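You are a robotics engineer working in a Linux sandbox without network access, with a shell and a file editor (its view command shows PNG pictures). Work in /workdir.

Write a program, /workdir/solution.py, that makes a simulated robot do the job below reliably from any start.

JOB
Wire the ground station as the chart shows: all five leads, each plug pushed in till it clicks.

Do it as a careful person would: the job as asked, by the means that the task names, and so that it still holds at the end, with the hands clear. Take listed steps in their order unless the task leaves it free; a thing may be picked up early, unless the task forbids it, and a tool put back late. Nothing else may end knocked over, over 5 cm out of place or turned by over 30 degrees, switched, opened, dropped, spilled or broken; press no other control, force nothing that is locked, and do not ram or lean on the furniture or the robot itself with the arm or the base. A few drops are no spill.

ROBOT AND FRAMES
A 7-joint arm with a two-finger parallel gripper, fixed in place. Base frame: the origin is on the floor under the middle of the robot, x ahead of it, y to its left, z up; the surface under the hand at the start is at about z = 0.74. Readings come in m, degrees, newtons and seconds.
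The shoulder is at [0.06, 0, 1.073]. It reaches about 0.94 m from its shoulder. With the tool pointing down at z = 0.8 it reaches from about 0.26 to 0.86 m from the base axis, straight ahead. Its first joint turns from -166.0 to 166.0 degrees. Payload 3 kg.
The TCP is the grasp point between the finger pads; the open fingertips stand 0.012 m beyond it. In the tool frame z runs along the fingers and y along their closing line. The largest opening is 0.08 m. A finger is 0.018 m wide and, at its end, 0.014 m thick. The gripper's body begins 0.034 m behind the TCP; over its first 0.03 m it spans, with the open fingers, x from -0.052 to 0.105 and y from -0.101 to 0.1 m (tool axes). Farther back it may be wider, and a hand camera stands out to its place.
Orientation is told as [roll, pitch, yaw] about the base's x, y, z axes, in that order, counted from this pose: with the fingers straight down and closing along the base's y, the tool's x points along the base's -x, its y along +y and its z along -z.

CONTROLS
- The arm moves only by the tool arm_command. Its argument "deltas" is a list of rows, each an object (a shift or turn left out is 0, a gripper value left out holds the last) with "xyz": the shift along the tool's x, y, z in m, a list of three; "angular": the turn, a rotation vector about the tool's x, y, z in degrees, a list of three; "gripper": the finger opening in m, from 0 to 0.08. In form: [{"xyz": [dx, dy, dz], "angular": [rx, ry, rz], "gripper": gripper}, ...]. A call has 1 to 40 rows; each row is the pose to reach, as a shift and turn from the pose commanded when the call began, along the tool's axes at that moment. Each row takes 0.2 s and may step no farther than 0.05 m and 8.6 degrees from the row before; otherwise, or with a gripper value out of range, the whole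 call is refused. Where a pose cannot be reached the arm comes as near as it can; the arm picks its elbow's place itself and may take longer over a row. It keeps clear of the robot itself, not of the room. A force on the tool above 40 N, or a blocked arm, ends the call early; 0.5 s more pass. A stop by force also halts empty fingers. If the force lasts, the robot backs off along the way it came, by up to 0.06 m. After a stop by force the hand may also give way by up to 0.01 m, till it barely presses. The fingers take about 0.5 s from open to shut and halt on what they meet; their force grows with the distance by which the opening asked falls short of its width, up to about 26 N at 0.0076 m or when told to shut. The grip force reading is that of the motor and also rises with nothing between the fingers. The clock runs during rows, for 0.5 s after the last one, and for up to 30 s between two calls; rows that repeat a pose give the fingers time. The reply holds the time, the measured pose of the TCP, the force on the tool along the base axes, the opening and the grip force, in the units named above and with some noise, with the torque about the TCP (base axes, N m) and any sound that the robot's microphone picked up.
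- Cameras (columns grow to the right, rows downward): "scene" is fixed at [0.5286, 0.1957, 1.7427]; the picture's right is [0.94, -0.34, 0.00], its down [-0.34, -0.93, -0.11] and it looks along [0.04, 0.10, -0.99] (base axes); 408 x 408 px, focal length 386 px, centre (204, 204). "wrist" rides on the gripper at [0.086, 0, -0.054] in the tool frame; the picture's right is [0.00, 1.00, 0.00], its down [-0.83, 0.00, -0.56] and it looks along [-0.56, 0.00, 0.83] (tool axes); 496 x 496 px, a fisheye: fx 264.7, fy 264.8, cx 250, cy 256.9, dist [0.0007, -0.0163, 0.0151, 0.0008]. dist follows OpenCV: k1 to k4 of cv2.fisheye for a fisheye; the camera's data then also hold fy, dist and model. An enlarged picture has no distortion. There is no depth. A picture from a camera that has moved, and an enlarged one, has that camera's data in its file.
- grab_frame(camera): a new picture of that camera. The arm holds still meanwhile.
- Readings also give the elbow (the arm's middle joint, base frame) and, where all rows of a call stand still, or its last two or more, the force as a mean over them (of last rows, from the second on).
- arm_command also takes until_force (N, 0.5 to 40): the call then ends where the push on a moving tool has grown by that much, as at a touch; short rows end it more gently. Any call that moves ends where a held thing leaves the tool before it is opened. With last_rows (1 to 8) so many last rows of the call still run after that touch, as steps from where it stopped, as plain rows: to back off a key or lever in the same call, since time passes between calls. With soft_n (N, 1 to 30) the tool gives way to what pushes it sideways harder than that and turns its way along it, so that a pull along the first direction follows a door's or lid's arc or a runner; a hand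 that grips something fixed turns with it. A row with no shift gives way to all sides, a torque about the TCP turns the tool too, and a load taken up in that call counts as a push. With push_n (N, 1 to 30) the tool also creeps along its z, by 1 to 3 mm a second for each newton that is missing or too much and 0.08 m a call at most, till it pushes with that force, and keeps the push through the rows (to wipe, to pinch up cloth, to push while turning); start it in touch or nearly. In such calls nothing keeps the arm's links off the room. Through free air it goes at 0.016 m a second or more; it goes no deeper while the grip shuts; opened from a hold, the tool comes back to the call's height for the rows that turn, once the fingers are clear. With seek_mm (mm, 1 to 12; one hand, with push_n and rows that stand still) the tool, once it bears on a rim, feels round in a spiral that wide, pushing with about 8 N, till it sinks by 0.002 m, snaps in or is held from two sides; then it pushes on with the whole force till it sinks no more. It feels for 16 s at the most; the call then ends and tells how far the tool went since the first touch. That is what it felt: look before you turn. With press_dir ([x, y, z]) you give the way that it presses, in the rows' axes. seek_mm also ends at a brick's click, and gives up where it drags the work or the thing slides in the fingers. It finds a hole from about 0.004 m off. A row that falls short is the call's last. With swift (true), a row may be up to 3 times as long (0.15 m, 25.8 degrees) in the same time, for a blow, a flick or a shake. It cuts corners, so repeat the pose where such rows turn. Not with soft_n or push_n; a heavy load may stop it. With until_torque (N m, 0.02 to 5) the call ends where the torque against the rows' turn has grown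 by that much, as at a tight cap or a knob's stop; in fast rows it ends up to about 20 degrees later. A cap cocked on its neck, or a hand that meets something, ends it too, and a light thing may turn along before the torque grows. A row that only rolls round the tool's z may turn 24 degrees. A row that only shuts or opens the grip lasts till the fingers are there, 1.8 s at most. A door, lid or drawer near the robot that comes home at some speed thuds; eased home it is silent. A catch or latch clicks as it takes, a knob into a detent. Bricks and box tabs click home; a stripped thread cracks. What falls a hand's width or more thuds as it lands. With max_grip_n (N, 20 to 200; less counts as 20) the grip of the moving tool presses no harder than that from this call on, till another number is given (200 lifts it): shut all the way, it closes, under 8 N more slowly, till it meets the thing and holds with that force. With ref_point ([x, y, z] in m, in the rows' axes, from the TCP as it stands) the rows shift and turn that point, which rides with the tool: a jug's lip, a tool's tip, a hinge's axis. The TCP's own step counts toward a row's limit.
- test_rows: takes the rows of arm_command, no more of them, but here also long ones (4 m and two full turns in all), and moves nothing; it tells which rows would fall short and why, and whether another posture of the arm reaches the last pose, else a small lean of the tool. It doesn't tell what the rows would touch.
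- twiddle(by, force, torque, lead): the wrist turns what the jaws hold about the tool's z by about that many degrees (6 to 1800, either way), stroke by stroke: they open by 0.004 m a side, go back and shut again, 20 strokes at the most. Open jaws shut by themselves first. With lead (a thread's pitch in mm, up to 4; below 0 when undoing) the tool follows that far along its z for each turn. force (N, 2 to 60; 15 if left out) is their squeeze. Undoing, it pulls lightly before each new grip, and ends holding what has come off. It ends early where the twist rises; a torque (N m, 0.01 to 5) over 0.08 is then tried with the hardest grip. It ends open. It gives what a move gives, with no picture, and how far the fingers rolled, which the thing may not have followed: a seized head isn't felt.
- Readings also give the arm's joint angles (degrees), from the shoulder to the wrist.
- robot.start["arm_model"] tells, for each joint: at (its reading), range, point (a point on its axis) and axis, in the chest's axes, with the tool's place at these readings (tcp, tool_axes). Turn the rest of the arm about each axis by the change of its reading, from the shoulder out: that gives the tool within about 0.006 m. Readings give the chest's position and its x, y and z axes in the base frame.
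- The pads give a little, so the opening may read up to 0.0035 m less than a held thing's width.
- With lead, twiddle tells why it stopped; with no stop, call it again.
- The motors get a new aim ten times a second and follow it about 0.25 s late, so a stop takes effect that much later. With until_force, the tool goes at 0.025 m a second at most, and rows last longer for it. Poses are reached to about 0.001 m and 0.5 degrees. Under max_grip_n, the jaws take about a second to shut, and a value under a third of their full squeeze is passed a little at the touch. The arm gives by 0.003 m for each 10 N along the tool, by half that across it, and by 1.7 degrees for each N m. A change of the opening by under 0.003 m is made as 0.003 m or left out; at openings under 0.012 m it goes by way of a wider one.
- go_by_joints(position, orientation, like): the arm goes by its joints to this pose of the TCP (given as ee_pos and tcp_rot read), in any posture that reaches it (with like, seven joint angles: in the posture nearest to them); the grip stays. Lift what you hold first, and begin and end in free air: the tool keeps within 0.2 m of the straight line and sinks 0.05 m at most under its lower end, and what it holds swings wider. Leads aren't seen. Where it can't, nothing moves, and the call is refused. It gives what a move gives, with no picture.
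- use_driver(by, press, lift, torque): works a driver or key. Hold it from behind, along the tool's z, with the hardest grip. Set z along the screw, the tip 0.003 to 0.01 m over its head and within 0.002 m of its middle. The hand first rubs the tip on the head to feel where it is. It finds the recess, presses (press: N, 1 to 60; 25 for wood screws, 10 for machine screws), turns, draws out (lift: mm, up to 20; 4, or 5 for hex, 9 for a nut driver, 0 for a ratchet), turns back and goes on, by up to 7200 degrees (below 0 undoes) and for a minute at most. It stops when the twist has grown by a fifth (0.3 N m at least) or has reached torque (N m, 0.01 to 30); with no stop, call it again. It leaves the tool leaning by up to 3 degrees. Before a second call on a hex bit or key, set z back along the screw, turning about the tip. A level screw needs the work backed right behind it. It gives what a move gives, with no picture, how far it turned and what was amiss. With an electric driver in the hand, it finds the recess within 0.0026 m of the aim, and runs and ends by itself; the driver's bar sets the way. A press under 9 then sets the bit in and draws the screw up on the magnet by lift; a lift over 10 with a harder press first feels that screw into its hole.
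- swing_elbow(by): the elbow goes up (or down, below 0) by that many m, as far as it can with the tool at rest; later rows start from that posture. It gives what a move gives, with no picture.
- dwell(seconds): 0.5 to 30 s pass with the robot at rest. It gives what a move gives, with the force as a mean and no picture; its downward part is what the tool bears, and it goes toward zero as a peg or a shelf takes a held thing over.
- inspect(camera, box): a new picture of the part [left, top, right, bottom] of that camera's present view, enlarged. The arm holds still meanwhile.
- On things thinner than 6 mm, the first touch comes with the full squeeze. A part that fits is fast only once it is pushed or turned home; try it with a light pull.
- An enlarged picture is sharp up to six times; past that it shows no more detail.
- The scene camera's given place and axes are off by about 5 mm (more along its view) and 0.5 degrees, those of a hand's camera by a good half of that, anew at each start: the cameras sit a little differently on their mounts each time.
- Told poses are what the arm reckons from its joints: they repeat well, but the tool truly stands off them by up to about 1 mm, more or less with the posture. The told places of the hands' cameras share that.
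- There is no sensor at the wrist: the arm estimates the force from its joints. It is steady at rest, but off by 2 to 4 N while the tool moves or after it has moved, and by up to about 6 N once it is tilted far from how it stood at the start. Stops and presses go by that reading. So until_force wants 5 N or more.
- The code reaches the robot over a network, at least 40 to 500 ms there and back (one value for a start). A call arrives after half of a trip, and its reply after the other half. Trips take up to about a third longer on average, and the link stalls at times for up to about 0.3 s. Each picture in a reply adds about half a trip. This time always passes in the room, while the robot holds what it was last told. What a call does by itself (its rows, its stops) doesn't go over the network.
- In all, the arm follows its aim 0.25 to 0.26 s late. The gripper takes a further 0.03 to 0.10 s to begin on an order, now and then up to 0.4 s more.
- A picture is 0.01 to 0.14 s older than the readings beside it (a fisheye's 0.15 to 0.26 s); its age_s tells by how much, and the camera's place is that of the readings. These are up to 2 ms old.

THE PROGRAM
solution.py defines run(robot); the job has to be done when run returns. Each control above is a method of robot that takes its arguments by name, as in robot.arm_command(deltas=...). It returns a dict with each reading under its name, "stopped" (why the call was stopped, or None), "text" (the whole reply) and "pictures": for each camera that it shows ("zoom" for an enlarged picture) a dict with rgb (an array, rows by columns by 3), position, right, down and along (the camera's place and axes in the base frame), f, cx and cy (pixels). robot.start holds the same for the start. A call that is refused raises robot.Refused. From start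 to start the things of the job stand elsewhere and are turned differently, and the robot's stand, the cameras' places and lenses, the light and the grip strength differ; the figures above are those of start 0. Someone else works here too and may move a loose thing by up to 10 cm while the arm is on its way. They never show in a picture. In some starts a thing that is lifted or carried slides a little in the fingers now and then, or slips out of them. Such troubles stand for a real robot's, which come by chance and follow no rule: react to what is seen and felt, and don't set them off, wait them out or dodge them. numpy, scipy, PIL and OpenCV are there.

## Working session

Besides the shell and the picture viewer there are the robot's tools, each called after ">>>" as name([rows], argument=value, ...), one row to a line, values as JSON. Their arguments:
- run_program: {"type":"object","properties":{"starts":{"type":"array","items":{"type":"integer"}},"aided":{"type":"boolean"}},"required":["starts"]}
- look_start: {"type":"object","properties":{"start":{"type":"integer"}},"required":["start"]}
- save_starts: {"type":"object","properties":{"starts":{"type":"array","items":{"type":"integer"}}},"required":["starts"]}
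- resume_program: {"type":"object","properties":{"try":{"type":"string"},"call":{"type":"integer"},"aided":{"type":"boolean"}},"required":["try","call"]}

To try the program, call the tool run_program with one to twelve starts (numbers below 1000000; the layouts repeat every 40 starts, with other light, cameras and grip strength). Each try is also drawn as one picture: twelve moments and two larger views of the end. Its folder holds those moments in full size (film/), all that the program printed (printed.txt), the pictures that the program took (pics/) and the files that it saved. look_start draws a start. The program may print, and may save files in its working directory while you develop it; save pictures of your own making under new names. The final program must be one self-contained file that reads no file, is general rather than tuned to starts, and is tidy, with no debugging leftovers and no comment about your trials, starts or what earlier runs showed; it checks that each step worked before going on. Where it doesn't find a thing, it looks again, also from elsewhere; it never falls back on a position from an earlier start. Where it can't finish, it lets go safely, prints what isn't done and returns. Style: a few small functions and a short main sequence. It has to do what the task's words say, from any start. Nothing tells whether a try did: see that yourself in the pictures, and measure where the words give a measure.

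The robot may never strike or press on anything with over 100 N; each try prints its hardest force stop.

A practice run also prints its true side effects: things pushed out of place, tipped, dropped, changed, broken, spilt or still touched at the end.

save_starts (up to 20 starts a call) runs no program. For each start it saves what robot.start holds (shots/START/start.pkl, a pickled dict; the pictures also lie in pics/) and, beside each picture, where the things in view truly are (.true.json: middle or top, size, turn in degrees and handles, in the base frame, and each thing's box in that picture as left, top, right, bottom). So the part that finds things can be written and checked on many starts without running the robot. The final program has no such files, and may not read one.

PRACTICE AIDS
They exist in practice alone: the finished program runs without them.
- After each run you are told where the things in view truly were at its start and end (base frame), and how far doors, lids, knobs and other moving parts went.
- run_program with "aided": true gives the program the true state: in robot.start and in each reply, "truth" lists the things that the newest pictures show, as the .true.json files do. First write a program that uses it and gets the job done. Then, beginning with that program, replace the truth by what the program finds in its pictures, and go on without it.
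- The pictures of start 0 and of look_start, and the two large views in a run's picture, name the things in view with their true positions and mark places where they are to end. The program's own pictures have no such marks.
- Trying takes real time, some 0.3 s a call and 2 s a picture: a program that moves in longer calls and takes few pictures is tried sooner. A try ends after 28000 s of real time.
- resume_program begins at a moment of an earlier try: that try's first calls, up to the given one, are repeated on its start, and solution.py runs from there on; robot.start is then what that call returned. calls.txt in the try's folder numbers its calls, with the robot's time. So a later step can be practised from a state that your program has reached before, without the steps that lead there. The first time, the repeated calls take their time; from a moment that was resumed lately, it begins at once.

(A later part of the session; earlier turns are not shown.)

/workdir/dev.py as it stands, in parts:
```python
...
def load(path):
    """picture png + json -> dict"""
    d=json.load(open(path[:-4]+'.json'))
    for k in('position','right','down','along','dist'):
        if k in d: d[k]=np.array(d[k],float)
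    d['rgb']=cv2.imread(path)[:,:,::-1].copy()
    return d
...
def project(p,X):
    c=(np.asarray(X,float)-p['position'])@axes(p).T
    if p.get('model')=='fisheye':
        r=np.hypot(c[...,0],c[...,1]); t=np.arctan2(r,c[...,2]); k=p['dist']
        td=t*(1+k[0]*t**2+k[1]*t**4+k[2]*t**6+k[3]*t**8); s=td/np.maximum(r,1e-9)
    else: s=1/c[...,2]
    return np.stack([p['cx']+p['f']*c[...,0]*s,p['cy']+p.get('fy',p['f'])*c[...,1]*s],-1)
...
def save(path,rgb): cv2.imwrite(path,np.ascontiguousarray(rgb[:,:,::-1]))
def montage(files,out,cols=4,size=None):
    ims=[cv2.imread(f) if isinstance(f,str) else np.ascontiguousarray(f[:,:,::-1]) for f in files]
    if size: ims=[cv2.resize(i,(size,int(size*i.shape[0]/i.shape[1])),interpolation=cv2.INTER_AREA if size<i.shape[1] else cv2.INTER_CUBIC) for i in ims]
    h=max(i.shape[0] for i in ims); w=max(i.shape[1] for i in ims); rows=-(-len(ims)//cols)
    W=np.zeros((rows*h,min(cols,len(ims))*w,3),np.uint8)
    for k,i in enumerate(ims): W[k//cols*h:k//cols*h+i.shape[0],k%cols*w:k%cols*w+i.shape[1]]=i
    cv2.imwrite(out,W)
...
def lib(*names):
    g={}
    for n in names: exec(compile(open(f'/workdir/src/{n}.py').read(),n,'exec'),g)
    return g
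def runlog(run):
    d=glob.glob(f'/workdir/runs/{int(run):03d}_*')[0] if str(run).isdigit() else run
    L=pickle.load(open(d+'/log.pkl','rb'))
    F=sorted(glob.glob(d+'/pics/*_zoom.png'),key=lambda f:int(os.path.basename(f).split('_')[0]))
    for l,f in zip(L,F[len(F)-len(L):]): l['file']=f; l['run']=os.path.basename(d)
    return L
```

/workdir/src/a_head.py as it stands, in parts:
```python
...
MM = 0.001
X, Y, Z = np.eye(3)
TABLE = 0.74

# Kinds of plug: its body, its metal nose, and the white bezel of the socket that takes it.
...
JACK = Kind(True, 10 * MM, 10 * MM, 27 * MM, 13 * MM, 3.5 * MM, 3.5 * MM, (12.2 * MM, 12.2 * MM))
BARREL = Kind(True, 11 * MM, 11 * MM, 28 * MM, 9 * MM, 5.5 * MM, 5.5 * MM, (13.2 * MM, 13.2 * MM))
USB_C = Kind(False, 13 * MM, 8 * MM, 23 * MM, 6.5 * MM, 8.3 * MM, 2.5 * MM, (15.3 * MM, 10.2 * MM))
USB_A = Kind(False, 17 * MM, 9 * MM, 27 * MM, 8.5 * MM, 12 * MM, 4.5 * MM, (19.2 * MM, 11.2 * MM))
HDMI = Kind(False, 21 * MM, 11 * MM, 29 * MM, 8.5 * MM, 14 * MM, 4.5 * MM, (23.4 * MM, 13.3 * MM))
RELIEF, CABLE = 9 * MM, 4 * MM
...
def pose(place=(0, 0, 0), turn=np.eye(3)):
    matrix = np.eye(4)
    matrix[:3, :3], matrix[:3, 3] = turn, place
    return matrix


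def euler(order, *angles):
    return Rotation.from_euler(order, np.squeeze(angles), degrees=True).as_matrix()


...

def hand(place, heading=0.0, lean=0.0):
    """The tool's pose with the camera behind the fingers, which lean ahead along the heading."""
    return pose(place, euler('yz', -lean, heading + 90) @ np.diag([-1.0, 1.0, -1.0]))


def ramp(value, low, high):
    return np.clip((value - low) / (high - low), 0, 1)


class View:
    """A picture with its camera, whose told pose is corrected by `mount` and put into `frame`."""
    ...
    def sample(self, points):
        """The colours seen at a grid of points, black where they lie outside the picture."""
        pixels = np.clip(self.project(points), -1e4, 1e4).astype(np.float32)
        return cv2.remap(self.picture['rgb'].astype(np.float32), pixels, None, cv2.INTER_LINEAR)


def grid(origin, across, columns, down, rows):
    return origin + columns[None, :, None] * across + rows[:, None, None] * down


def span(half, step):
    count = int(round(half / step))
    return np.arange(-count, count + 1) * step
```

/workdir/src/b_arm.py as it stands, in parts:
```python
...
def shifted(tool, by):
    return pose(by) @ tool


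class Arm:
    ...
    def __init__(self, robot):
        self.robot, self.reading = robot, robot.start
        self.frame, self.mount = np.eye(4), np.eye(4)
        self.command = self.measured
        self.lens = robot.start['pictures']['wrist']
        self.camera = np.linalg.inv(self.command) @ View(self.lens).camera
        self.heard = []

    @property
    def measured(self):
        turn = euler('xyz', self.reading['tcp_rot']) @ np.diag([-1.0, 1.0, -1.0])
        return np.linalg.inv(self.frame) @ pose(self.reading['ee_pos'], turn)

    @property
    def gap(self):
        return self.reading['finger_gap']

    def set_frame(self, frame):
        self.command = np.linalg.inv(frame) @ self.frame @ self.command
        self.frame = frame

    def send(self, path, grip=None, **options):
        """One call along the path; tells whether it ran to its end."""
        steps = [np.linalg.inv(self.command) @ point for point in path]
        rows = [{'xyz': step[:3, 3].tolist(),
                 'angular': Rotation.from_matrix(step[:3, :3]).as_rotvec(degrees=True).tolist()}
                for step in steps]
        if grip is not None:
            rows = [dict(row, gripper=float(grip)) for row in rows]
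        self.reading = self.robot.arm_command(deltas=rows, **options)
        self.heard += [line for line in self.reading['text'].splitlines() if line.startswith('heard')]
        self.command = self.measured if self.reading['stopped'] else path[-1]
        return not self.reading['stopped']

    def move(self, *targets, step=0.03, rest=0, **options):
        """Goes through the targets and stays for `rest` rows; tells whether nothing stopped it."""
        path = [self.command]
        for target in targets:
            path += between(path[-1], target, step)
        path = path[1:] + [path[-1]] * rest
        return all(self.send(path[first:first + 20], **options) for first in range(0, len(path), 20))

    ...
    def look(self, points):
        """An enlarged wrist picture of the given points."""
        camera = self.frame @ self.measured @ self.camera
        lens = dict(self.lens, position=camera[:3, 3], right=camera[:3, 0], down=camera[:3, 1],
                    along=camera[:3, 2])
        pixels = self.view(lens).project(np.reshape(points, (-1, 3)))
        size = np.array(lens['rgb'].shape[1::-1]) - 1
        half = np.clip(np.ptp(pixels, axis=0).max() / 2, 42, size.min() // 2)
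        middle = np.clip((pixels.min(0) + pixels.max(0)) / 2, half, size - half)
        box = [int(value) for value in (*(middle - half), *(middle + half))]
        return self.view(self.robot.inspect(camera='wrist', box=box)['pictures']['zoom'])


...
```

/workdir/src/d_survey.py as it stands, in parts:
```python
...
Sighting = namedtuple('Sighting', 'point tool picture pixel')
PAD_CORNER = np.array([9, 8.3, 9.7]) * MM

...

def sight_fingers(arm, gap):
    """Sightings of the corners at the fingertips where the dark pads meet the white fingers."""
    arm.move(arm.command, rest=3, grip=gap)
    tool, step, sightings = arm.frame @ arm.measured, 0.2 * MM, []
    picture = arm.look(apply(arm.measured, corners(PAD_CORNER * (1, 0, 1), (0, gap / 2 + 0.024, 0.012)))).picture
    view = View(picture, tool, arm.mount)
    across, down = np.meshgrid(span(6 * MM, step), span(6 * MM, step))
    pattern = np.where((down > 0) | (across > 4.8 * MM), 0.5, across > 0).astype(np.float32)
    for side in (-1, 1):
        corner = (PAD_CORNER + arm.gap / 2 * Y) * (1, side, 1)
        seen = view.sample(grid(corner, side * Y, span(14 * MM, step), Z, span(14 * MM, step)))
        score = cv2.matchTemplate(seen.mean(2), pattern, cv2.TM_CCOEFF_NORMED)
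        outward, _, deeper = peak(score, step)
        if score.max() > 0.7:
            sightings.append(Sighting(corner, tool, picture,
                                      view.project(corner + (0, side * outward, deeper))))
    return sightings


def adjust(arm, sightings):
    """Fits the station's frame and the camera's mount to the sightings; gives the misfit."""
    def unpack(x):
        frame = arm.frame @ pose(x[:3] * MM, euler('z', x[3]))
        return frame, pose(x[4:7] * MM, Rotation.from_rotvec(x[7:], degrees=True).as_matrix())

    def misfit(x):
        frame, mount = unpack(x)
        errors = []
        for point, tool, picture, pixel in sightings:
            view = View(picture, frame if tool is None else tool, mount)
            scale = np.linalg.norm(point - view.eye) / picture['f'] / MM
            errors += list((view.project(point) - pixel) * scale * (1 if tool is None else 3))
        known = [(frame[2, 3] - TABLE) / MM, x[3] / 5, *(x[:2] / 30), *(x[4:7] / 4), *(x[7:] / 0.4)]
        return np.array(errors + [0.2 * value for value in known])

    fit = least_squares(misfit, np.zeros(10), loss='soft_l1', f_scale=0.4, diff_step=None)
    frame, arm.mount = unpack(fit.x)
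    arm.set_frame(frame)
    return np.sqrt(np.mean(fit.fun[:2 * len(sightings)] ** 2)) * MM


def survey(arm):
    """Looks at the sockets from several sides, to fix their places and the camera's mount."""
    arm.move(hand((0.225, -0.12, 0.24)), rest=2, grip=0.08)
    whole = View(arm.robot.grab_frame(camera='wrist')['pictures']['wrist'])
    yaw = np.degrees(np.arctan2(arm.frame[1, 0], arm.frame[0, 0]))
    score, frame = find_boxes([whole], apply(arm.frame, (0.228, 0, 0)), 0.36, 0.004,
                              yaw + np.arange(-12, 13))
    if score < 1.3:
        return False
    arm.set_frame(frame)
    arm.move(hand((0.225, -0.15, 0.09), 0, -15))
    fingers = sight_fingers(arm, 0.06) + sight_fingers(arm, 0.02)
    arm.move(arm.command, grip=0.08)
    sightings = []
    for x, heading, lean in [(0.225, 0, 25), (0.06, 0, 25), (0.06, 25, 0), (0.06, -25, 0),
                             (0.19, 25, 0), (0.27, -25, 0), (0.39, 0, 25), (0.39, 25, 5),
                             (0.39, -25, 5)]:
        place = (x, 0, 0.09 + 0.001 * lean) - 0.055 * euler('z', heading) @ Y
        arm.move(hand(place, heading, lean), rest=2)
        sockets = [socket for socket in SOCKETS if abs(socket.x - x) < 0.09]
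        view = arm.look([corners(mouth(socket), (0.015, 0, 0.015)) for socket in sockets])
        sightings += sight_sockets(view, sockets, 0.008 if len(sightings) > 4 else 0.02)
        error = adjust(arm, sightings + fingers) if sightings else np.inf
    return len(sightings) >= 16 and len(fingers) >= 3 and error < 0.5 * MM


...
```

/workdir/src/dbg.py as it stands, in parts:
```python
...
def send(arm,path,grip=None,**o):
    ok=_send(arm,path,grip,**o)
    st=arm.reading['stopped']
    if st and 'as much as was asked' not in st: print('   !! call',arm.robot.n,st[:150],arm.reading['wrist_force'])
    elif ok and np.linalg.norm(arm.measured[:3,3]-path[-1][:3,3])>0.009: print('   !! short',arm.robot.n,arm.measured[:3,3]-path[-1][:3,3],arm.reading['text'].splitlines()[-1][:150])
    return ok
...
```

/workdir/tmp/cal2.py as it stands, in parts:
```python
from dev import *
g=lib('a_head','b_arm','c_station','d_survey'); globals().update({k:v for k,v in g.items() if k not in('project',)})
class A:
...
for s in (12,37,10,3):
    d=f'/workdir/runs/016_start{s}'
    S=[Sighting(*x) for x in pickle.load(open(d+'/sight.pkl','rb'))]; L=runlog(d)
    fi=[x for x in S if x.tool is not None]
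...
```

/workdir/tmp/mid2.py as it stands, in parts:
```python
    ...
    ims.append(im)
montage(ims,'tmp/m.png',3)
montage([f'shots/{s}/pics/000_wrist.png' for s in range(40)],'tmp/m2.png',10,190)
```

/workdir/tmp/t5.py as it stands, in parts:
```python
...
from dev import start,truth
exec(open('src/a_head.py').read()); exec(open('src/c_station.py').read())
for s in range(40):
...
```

```bash
cd /workdir; cat > tmp/cal3.py <<'E'
from dev import *
g=lib('a_head','b_arm','c_station','d_survey'); globals().update({k:v for k,v in g.items() if k not in('project',)})
class A:
    def set_frame(s,f): s.frame=f
ims=[]
for s in (12,17,14,37,10,3):
    d=f'/workdir/runs/016_start{s}'
    S=[Sighting(*x) for x in pickle.load(open(d+'/sight.pkl','rb'))]; L=runlog(d)
    a=A(); a.frame=L[-1]['frame']; adjust(a,[x for x in S if x.tool is None])
    fi=[x for x in S if x.tool is not None]
    l=[l for l in L if l['tag']=='sight_fingers'][-1]
    v=View(load(l['file']),fi[-1].tool,a.mount); st=0.0001
    im=v.sample(grid(np.array([0.009,0,0]),Y,span(0.03,st),-Z,span(0.018,st))).astype(np.uint8)
    for z in (9.7,0): cv2.line(im,(0,180-int(z*10)),(600,180-int(z*10)),(0,255,0),1)
    for y in (0,.01,.0183):
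        for sg in(-1,1): cv2.line(im,(300+int(sg*y/st),0),(300+int(sg*y/st),360),(0,255,0),1)
    ims.append(im)
montage(ims,'tmp/m.png',3)
E
./py tmp/cal3.py
```

```text
(no output)
```

View /workdir/tmp/m.png

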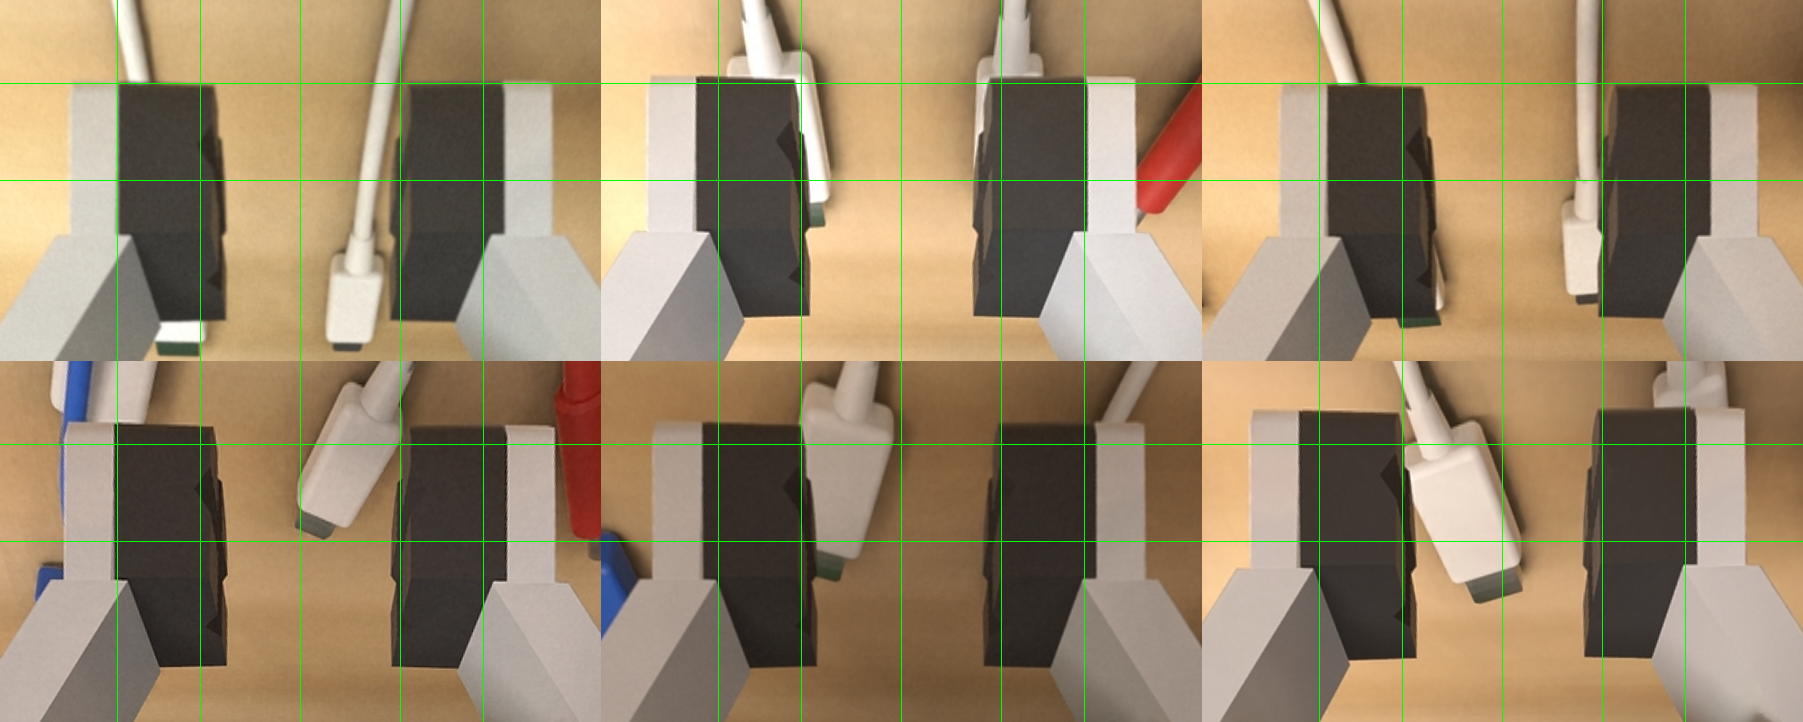

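```bash
cd /workdir; cat > tmp/cal4.py <<'E'
from dev import *
g=lib('a_head','b_arm','c_station','d_survey'); globals().update({k:v for k,v in g.items() if k not in('project',)})
def fit(frame0,S,sa,tip):
    def unpack(x):
        return frame0@pose(x[:3]*MM,euler('z',x[3])),pose(x[4:7]*MM,Rotation.from_rotvec(x[7:10],degrees=True).as_matrix())
    def mis(x):
        fr,mo=unpack(x); E=[]
        for p,t,pic,px in S:
            if t is not None: p=p+(0,np.sign(p[1])*0.0011,tip)+x[10:13]*MM
            v=View(pic,fr if t is None else t,mo)
            E+=list((v.project(p)-px)*np.linalg.norm(p-v.eye)/pic['f']/MM*(1 if t is None else 3))
        known=[(fr[2,3]-TABLE)/MM,x[3]/5,*(x[:2]/30),*(x[4:7]/4),*(x[7:10]/0.4),*(x[10:]/sa)]
        return np.array(E+[0.2*v for v in known])
    r=least_squares(mis,np.zeros(13),loss='soft_l1',f_scale=0.4)
    fr,mo=unpack(r.x)
    return '%.2f z %.1f'%(np.sqrt(np.mean(r.fun[:2*len(S)]**2)),(fr[2,3]-.74)*1e3),r.x[4:7].round(1).tolist(),r.x[7:10].round(2).tolist(),'A',r.x[10:].round(1).tolist()
for s in (12,14,17,30,37,10,3):
    d=f'/workdir/runs/016_start{s}'
    S=[Sighting(*x) for x in pickle.load(open(d+'/sight.pkl','rb'))]; L=runlog(d)
    for sa in (0.01,5): print(s,sa,*fit(L[-1]['frame'],S,sa,0.0))
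E
./py tmp/cal4.py
```

```text
12 0.01 0.18 z -0.2 [-4.0, -1.5, -1.4] [-0.2, 0.38, 0.04] A [-0.0, 0.0, 0.0]
12 5 0.12 z -0.4 [-2.5, -0.8, -1.2] [0.04, 0.05, 0.11] A [-0.6, 0.9, 0.3]
14 0.01 0.28 z -0.8 [-3.3, -3.4, 1.1] [-0.32, 0.8, -0.14] A [-0.0, 0.0, 0.0]
14 5 0.13 z -1.2 [-0.8, -2.3, 1.6] [0.07, 0.26, -0.02] A [-1.1, 1.5, 0.6]
17 0.01 0.22 z -0.4 [1.6, 1.6, 4.6] [0.26, -0.51, 0.42] A [0.0, -0.0, -0.0]
17 5 0.16 z -0.3 [-0.3, 0.9, 4.4] [0.05, -0.08, 0.33] A [0.6, -1.2, -0.2]
30 0.01 0.31 z 0.0 [-2.1, -0.9, 1.0] [-0.34, 0.58, -0.28] A [-0.0, 0.0, 0.0]
30 5 0.11 z -0.6 [1.1, 0.4, 1.5] [0.17, -0.06, -0.15] A [-1.1, 2.0, 0.5]
37 0.01 0.30 z 0.7 [-2.0, 0.7, 0.7] [0.32, 0.19, 0.06] A [0.0, 0.0, 0.0]
37 5 0.25 z -0.1 [-0.3, -0.8, 1.1] [0.09, -0.17, 0.11] A [0.9, 1.0, 0.9]
10 0.01 0.45 z 0.1 [0.4, -0.0, -2.7] [0.55, 0.09, 0.22] A [0.0, 0.0, 0.0]
10 5 0.43 z -1.1 [-0.1, -1.6, -2.3] [0.41, 0.16, 0.16] A [1.0, -0.3, 1.0]
3 0.01 0.36 z 0.5 [1.9, 2.5, -2.7] [0.66, -0.26, -0.2] A [0.0, -0.0, 0.0]
3 5 0.27 z -1.1 [0.6, -0.6, -1.8] [0.14, -0.02, -0.26] A [1.7, -0.8, 1.7]
```

```bash
cd /workdir; python3 - <<'E'
s=open('src/b_arm.py').read()
s=s.replace('''        self.frame, self.mount = np.eye(4), np.eye(4)
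        self.command = self.measured
''','''        self.frame, self.mount, self.tip = np.eye(4), np.eye(4), np.eye(4)
        self.command = self.measured
''')
s=s.replace('''    @property
    def measured(self):
        turn = euler('xyz', self.reading['tcp_rot']) @ np.diag([-1.0, 1.0, -1.0])
        return np.linalg.inv(self.frame) @ pose(self.reading['ee_pos'], turn)
''','''    @property
    def told(self):
        turn = euler('xyz', self.reading['tcp_rot']) @ np.diag([-1.0, 1.0, -1.0])
        return pose(self.reading['ee_pos'], turn)

    @property
    def measured(self):
        return np.linalg.inv(self.frame) @ self.told @ self.tip
''')
s=s.replace('''    def set_frame(self, frame):
        self.command = np.linalg.inv(frame) @ self.frame @ self.command
        self.frame = frame
''','''    def calibrate(self, frame, mount, tip):
        """Sets the station's frame, and how the camera and the fingers are off their told poses."""
        self.command = np.linalg.inv(frame) @ self.frame @ self.command @ np.linalg.inv(self.tip) @ tip
        self.frame, self.mount, self.tip = frame, mount, tip

    def overreach(self, tool):
        """How far the wrist would lie beyond the arm's reach, and the way out from the shoulder."""
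        tool = self.frame @ tool
        outward = (tool[:3, 3] - SHOULDER) * (1, 1, 0)
        outward /= np.linalg.norm(outward)
        aside = outward - (outward @ tool[:3, 2]) * tool[:3, 2]
        wrist = tool[:3, 3] - 0.207 * tool[:3, 2] - 0.088 * aside / np.linalg.norm(aside)
        return np.linalg.norm(wrist - SHOULDER) - 0.708, outward @ self.frame[:3, :3]

    def within_reach(self, tool):
        excess, outward = self.overreach(tool)
        return shifted(tool, -max(excess, 0) * outward)
''')
s=s.replace('''        steps = [np.linalg.inv(self.command) @ point for point in path]''','''        steps = [self.tip @ np.linalg.inv(self.command) @ point @ np.linalg.inv(self.tip) for point in path]''')
s=s.replace('''        self.command = self.measured if self.reading['stopped'] else path[-1]
        return not self.reading['stopped']''','''        ended = self.reading['stopped'] or 'out of reach' in self.reading['text']
        self.command = self.measured if ended else path[-1]
        return not ended''')
s=s.replace("camera = self.frame @ self.measured @ self.camera","camera = self.told @ self.camera")
open('src/b_arm.py','w').write(s)
s=open('src/a_head.py').read()
s=s.replace("TABLE = 0.74\n","TABLE, SHOULDER = 0.74, np.array([0.06, 0, 1.073])\n")
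open('src/a_head.py','w').write(s)
s=open('src/d_survey.py').read()
s=s.replace("np.array([9, 8.3, 9.7])","np.array([9, 9.4, 9.7])")
s=s.replace("tool, step, sightings = arm.frame @ arm.measured, 0.2 * MM, []","tool, step, sightings = arm.told, 0.2 * MM, []")
a=s.index('def adjust'); b=s.index('def survey')
s=s[:a]+'''def adjust(arm, sightings):
    """Fits the station's frame, the camera's mount and the fingers' place; gives the misfit."""
    def unpack(x):
        shift, turn, camera_shift, camera_turn, fingers = x.reshape(5, 3)
        frame = pose(arm.frame[:3, 3] + shift * MM, euler('xyz', turn + (0, 0, yaw_of(arm.frame))))
        return frame, pose(camera_shift * MM, euler('xyz', camera_turn)), pose(fingers * MM)

    def misfit(x):
        frame, mount, tip = unpack(x)
        errors = []
        for point, tool, picture, pixel in sightings:
            view = View(picture, frame if tool is None else tool @ tip, mount)
            scale = np.linalg.norm(point - view.eye) / picture['f'] / MM
            errors += list((view.project(point) - pixel) * scale * (1 if tool is None else 3))
        spread = np.array([30, 30, 30, 0.02, 0.1, 5, 4, 4, 4, 0.4, 0.4, 0.4, 1, 1, 1])
        return np.array([*errors, *(0.2 * x / spread), 0.2 * (frame[2, 3] - TABLE) / MM])

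    fit = least_squares(misfit, np.zeros(15), loss='soft_l1', f_scale=0.4)
    arm.calibrate(*unpack(fit.x))
    return np.sqrt(np.mean(fit.fun[:2 * len(sightings)] ** 2)) * MM


'''+s[b:]
s=s.replace('''    yaw = np.degrees(np.arctan2(arm.frame[1, 0], arm.frame[0, 0]))
''','').replace("yaw + np.arange(-12, 13)","yaw_of(arm.frame) + np.arange(-12, 13)")
s=s.replace("arm.set_frame(frame)","arm.calibrate(frame, np.eye(4), np.eye(4))")
s=s.replace("arm.move(hand(place, heading, lean), rest=2)","arm.move(arm.within_reach(hand(place, heading, lean)), rest=2)")
s=s.replace("error < 0.5 * MM","error < 0.7 * MM")
open('src/d_survey.py','w').write(s)
s=open('src/a_head.py').read()
s=s.replace('''def hand(place''','''def yaw_of(frame):
    return np.degrees(np.arctan2(frame[1, 0], frame[0, 0]))


def hand(place''')
open('src/a_head.py','w').write(s)
s=open('src/dbg.py').read()
s=s.replace("    elif ok and np.linalg.norm","    elif 'out of reach' in arm.reading['text']: print('   !! reach',arm.robot.n,[l for l in arm.reading['text'].splitlines() if 'out of reach' in l][0][44:])\n    elif ok and np.linalg.norm")
s=s.replace(",arm.reading['text'].splitlines()[-1][:150])",")")
open('src/dbg.py','w').write(s)
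E
./py - <<'E'
from dev import *
fs=[]
for s in (12,17,10):
    L=runlog(f'/workdir/runs/016_start{s}')
    sc=[l for l in L if l['tag']=='scan']
    fs+=[l['file'] for l in sc[1:4:2]]+[l['file'] for l in L if l['tag']=='main'][1:6:2]
montage(fs,'tmp/m.png',5,380)
E
```

```text
(no output)
```

View /workdir/tmp/m.png

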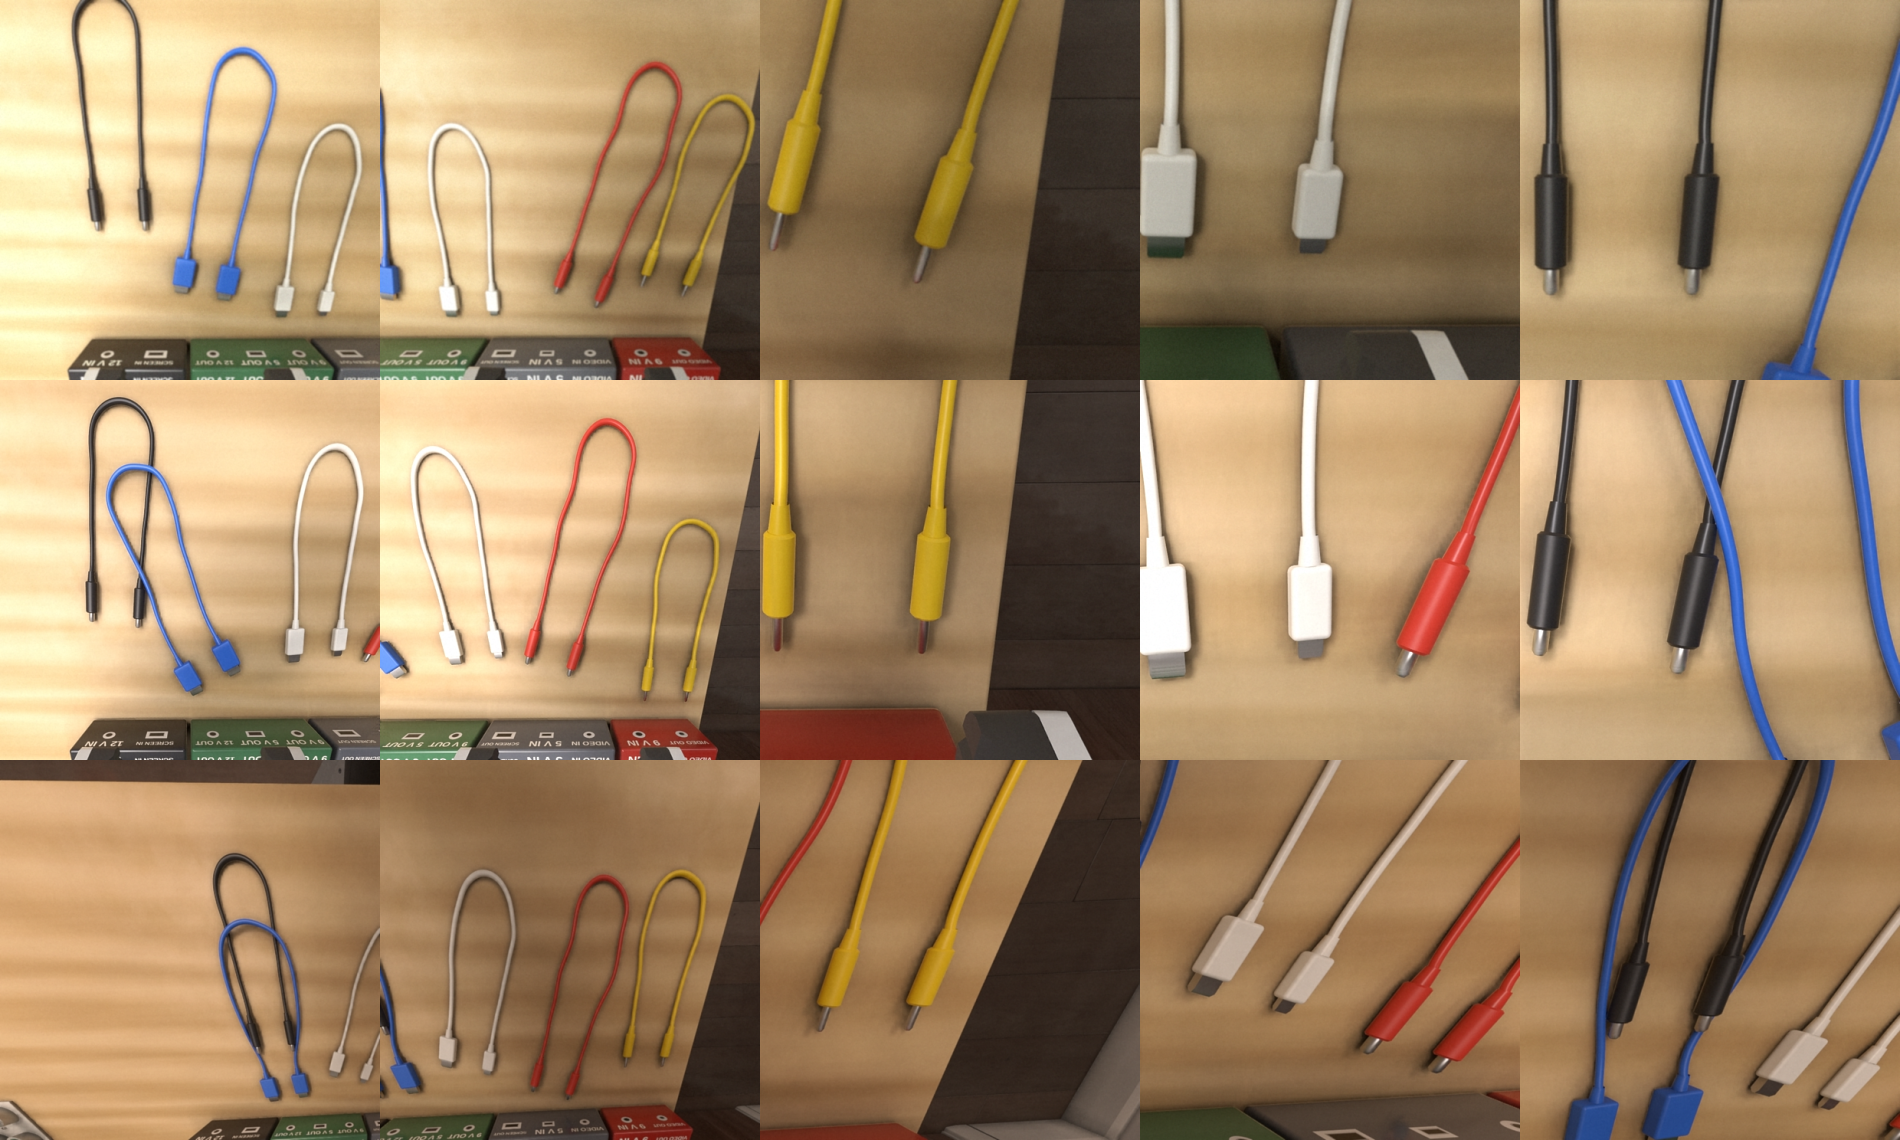

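```bash
cd /workdir; cat > tmp/col.py <<'E'
from dev import *
g=lib('a_head','b_arm'); globals().update({k:v for k,v in g.items() if k not in('project',)})
rng=np.random.default_rng(0)
D={c:[] for c in('yellow','red','white','blue','black','table')}
KW={10:JACK,11:BARREL,13:USB_C,17:USB_A,21:HDMI}
for d in sorted(glob.glob('runs/015_*')+glob.glob('runs/016_*')+glob.glob('runs/013_*')):
    L=[l for l in runlog(d) if l['tag'] in('scan','main')]
    for l in L[::(3 if len(L)>20 else 1)]:
        if l['tag']=='main' and l['note'].get('stage') in('near','after','hand'): continue
        v=View(load(l['file']),l['frame'],l['mount'])
        P=grid(np.array([.23,-.13,0]),X,span(.25,.004),Y,span(.12,.004)); S=v.sample(P); S=S[S.sum(2)>0]
        if len(S)<30: continue
        for t in l['truth']:
            k=KW[round(t['size'][0]*1e3)]; h=t['heading']
            if abs(h)>100: h+=180
            dd=euler('z',h)@Y; body=t['c']+dd*((k.body+k.nose+RELIEF)/2-k.nose-k.body/2)
            if body[1]>-0.025: continue
            P=grid(body*(1,1,0),X,span(.03,.002),Y,span(.02,.002)); S=v.sample(P); S=S[S.sum(2)>0]
            if len(S)<400: continue
            bg=np.median(S,0)
            P=grid(body,euler('z',h)@X,np.array([-.25,0,.25])*k.width,dd,np.array([-.2,.2])*k.body)
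            for c in v.sample(P).reshape(-1,3):
                if c.sum()>0: D[t['colour']].append((*c,*bg))
            for c in S[rng.integers(len(S),size=2)]: D['table'].append((*c,*bg))
im=np.full((900,1800,3),120,np.uint8)
col={'yellow':(255,255,0),'red':(255,0,0),'white':(255,255,255),'blue':(0,0,255),'black':(0,0,0),'table':(0,200,0)}
for c,a in D.items():
    a=np.array(a); r=np.log((a[:,:3]+8)/(a[:,3:]+8)); u=r[:,2]-r[:,1]; w=r[:,0]-r[:,1]; l=r.mean(1)
    print(c,len(a),[np.percentile(q,(2,10,50,90,98)).round(2).tolist() for q in(u,w,r[:,0],r[:,2])])
    for U,W,Lm in zip(u,w,r[:,0]):
        cv2.circle(im,(int(450+U*250),int(450-W*250)),1,col[c],-1); cv2.circle(im,(int(1350+U*250),int(250-Lm*300)),1,col[c],-1)
save('tmp/m.png',im)
E
./py tmp/col.py
```

```text
yellow 852 [[-1.2, -1.06, -0.74, -0.49, -0.3], [-0.12, -0.06, -0.01, 0.02, 0.08], [-0.23, 0.01, 0.18, 0.28, 0.32], [-1.29, -0.97, -0.54, -0.25, -0.1]]
red 1046 [[-0.05, 0.02, 0.12, 0.22, 0.27], [0.26, 0.54, 0.73, 0.87, 0.93], [-0.4, -0.13, 0.07, 0.17, 0.22], [-1.22, -0.93, -0.53, -0.2, -0.07]]
white 1366 [[0.14, 0.18, 0.24, 0.28, 0.3], [-0.19, -0.16, -0.14, -0.1, -0.06], [-0.16, 0.03, 0.17, 0.23, 0.29], [0.12, 0.35, 0.54, 0.63, 0.68]]
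blue 1022 [[0.15, 0.41, 0.59, 0.77, 0.79], [-0.78, -0.74, -0.52, -0.2, -0.02], [-1.08, -1.02, -0.68, -0.3, -0.02], [-0.09, 0.26, 0.45, 0.53, 0.6]]
black 759 [[0.0, 0.1, 0.23, 0.28, 0.31], [-0.16, -0.14, -0.1, -0.0, 0.07], [-1.56, -1.42, -1.09, -0.64, -0.49], [-1.37, -1.18, -0.79, -0.32, -0.19]]
table 1688 [[-0.49, -0.15, 0.01, 0.26, 0.69], [-0.58, -0.14, -0.01, 0.05, 0.71], [-1.07, -0.57, -0.0, 0.16, 0.32], [-1.06, -0.49, 0.0, 0.33, 0.58]]
```

View /workdir/tmp/m.png

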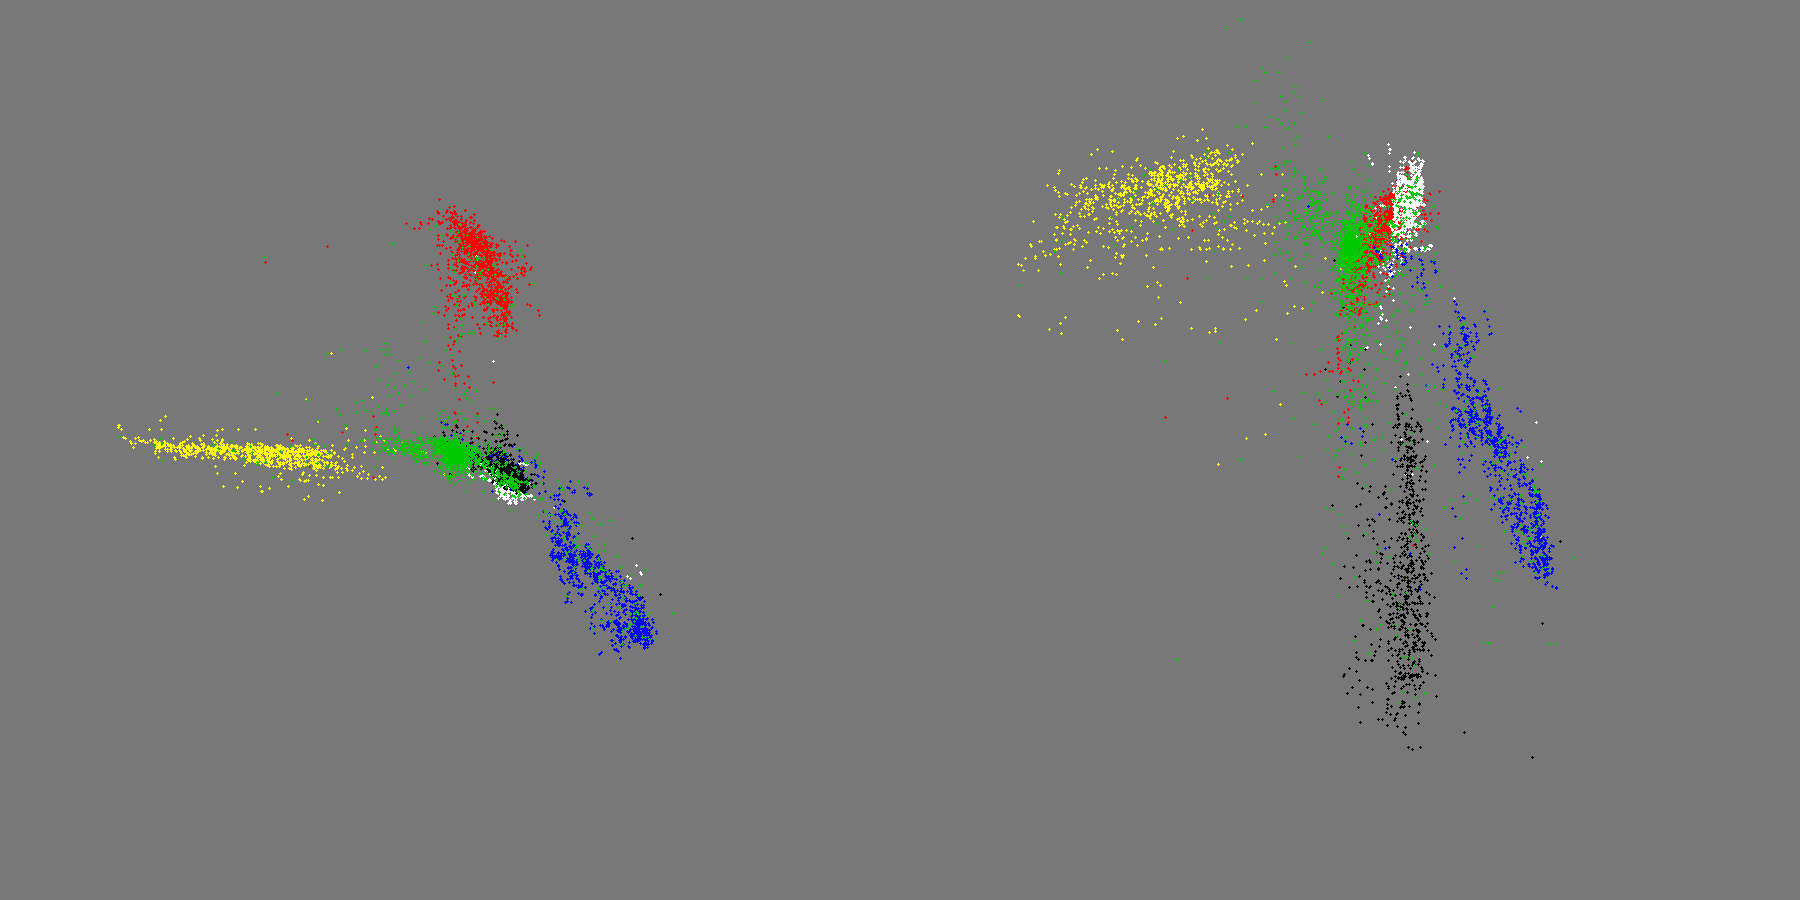

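```bash
cd /workdir; cat > src/e_leads.py <<'E'


# ---------------------------------------------------------------- seeing the leads

COLOURS = ['yellow', 'red', 'white', 'blue', 'black']


def shades(rgb):
    """Each pixel's lightness, and its blue and its red against its green, on a log scale."""
    red, green, blue = np.moveaxis(np.log(cv2.GaussianBlur(rgb.astype(np.float32), (0, 0), 0.6) + 8), -1, 0)
    return np.dstack([red, blue - green, red - green])


def against_table(rgb):
    """The shades less those of the bare wood round about."""
    full = shades(rgb)
    small = full[::4, ::4]
    wood = (abs(small[..., 1] + 0.33) < 0.2) & (abs(small[..., 2] - 0.16) < 0.2) & (small[..., 0] > 4.5)
    table = middle = np.median(small[wood], 0) if wood.any() else np.float32([5.2, -0.3, 0.15])
    for _ in range(3):
        wood = (abs(small - table) < (0.45, 0.09, 0.07)).all(2)[..., None].astype(np.float32)
        weight = cv2.GaussianBlur(wood, (0, 0), 7)[..., None]
        table = (cv2.GaussianBlur(small * wood, (0, 0), 7) + 0.01 * middle) / (weight + 0.01)
    return full - cv2.resize(table, full.shape[1::-1])


def lead_colours(rgb):
    """How much each pixel looks like each of the leads."""
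    light, blue, red = np.moveaxis(against_table(rgb), -1, 0)
    cool = blue - red
    reddish, bluish = ramp(red, 0.15, 0.4), ramp(cool, 0.5, 0.7)
    return np.array([ramp(blue, -0.12, -0.34) * ramp(red, 0.35, 0.2) * ramp(light, -0.7, -0.5),
                     reddish,
                     ramp(cool, 0.1, 0.24) * ramp(light, -0.5, -0.3) * (1 - bluish),
                     bluish,
                     ramp(cool, 0, 0.14) * ramp(light, -0.35, -0.6) * (1 - bluish)], np.float32)
E
cat > tmp/col2.py <<'E'
from dev import *
g=lib('a_head','b_arm','e_leads'); globals().update({k:v for k,v in g.items() if k not in('project',)})
PAL=np.array([(255,255,0),(255,0,0),(255,255,255),(0,80,255),(0,255,0)])
def show(f):
    rgb=load(f)['rgb']; m=lead_colours(rgb); return np.vstack([rgb,np.clip(np.tensordot(m,PAL,(0,0)),0,255).astype(np.uint8)])
if __name__=='__main__':
  ims=[]
  for d,ix in (('016_start12',(0,4,8)),('016_start10',(1,)),('016_start17',(10,)),('015_start8',(49,50,51,52)),('015_start15',(0,13,14))):
    L=[l for l in runlog('runs/'+d) if l['tag'] in('scan','main')]
    ims+=[show(L[i]['file']) for i in ix]
  montage(ims,'tmp/m.png',6,320)
E
./py tmp/col2.py
```

```text
(no output)
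```

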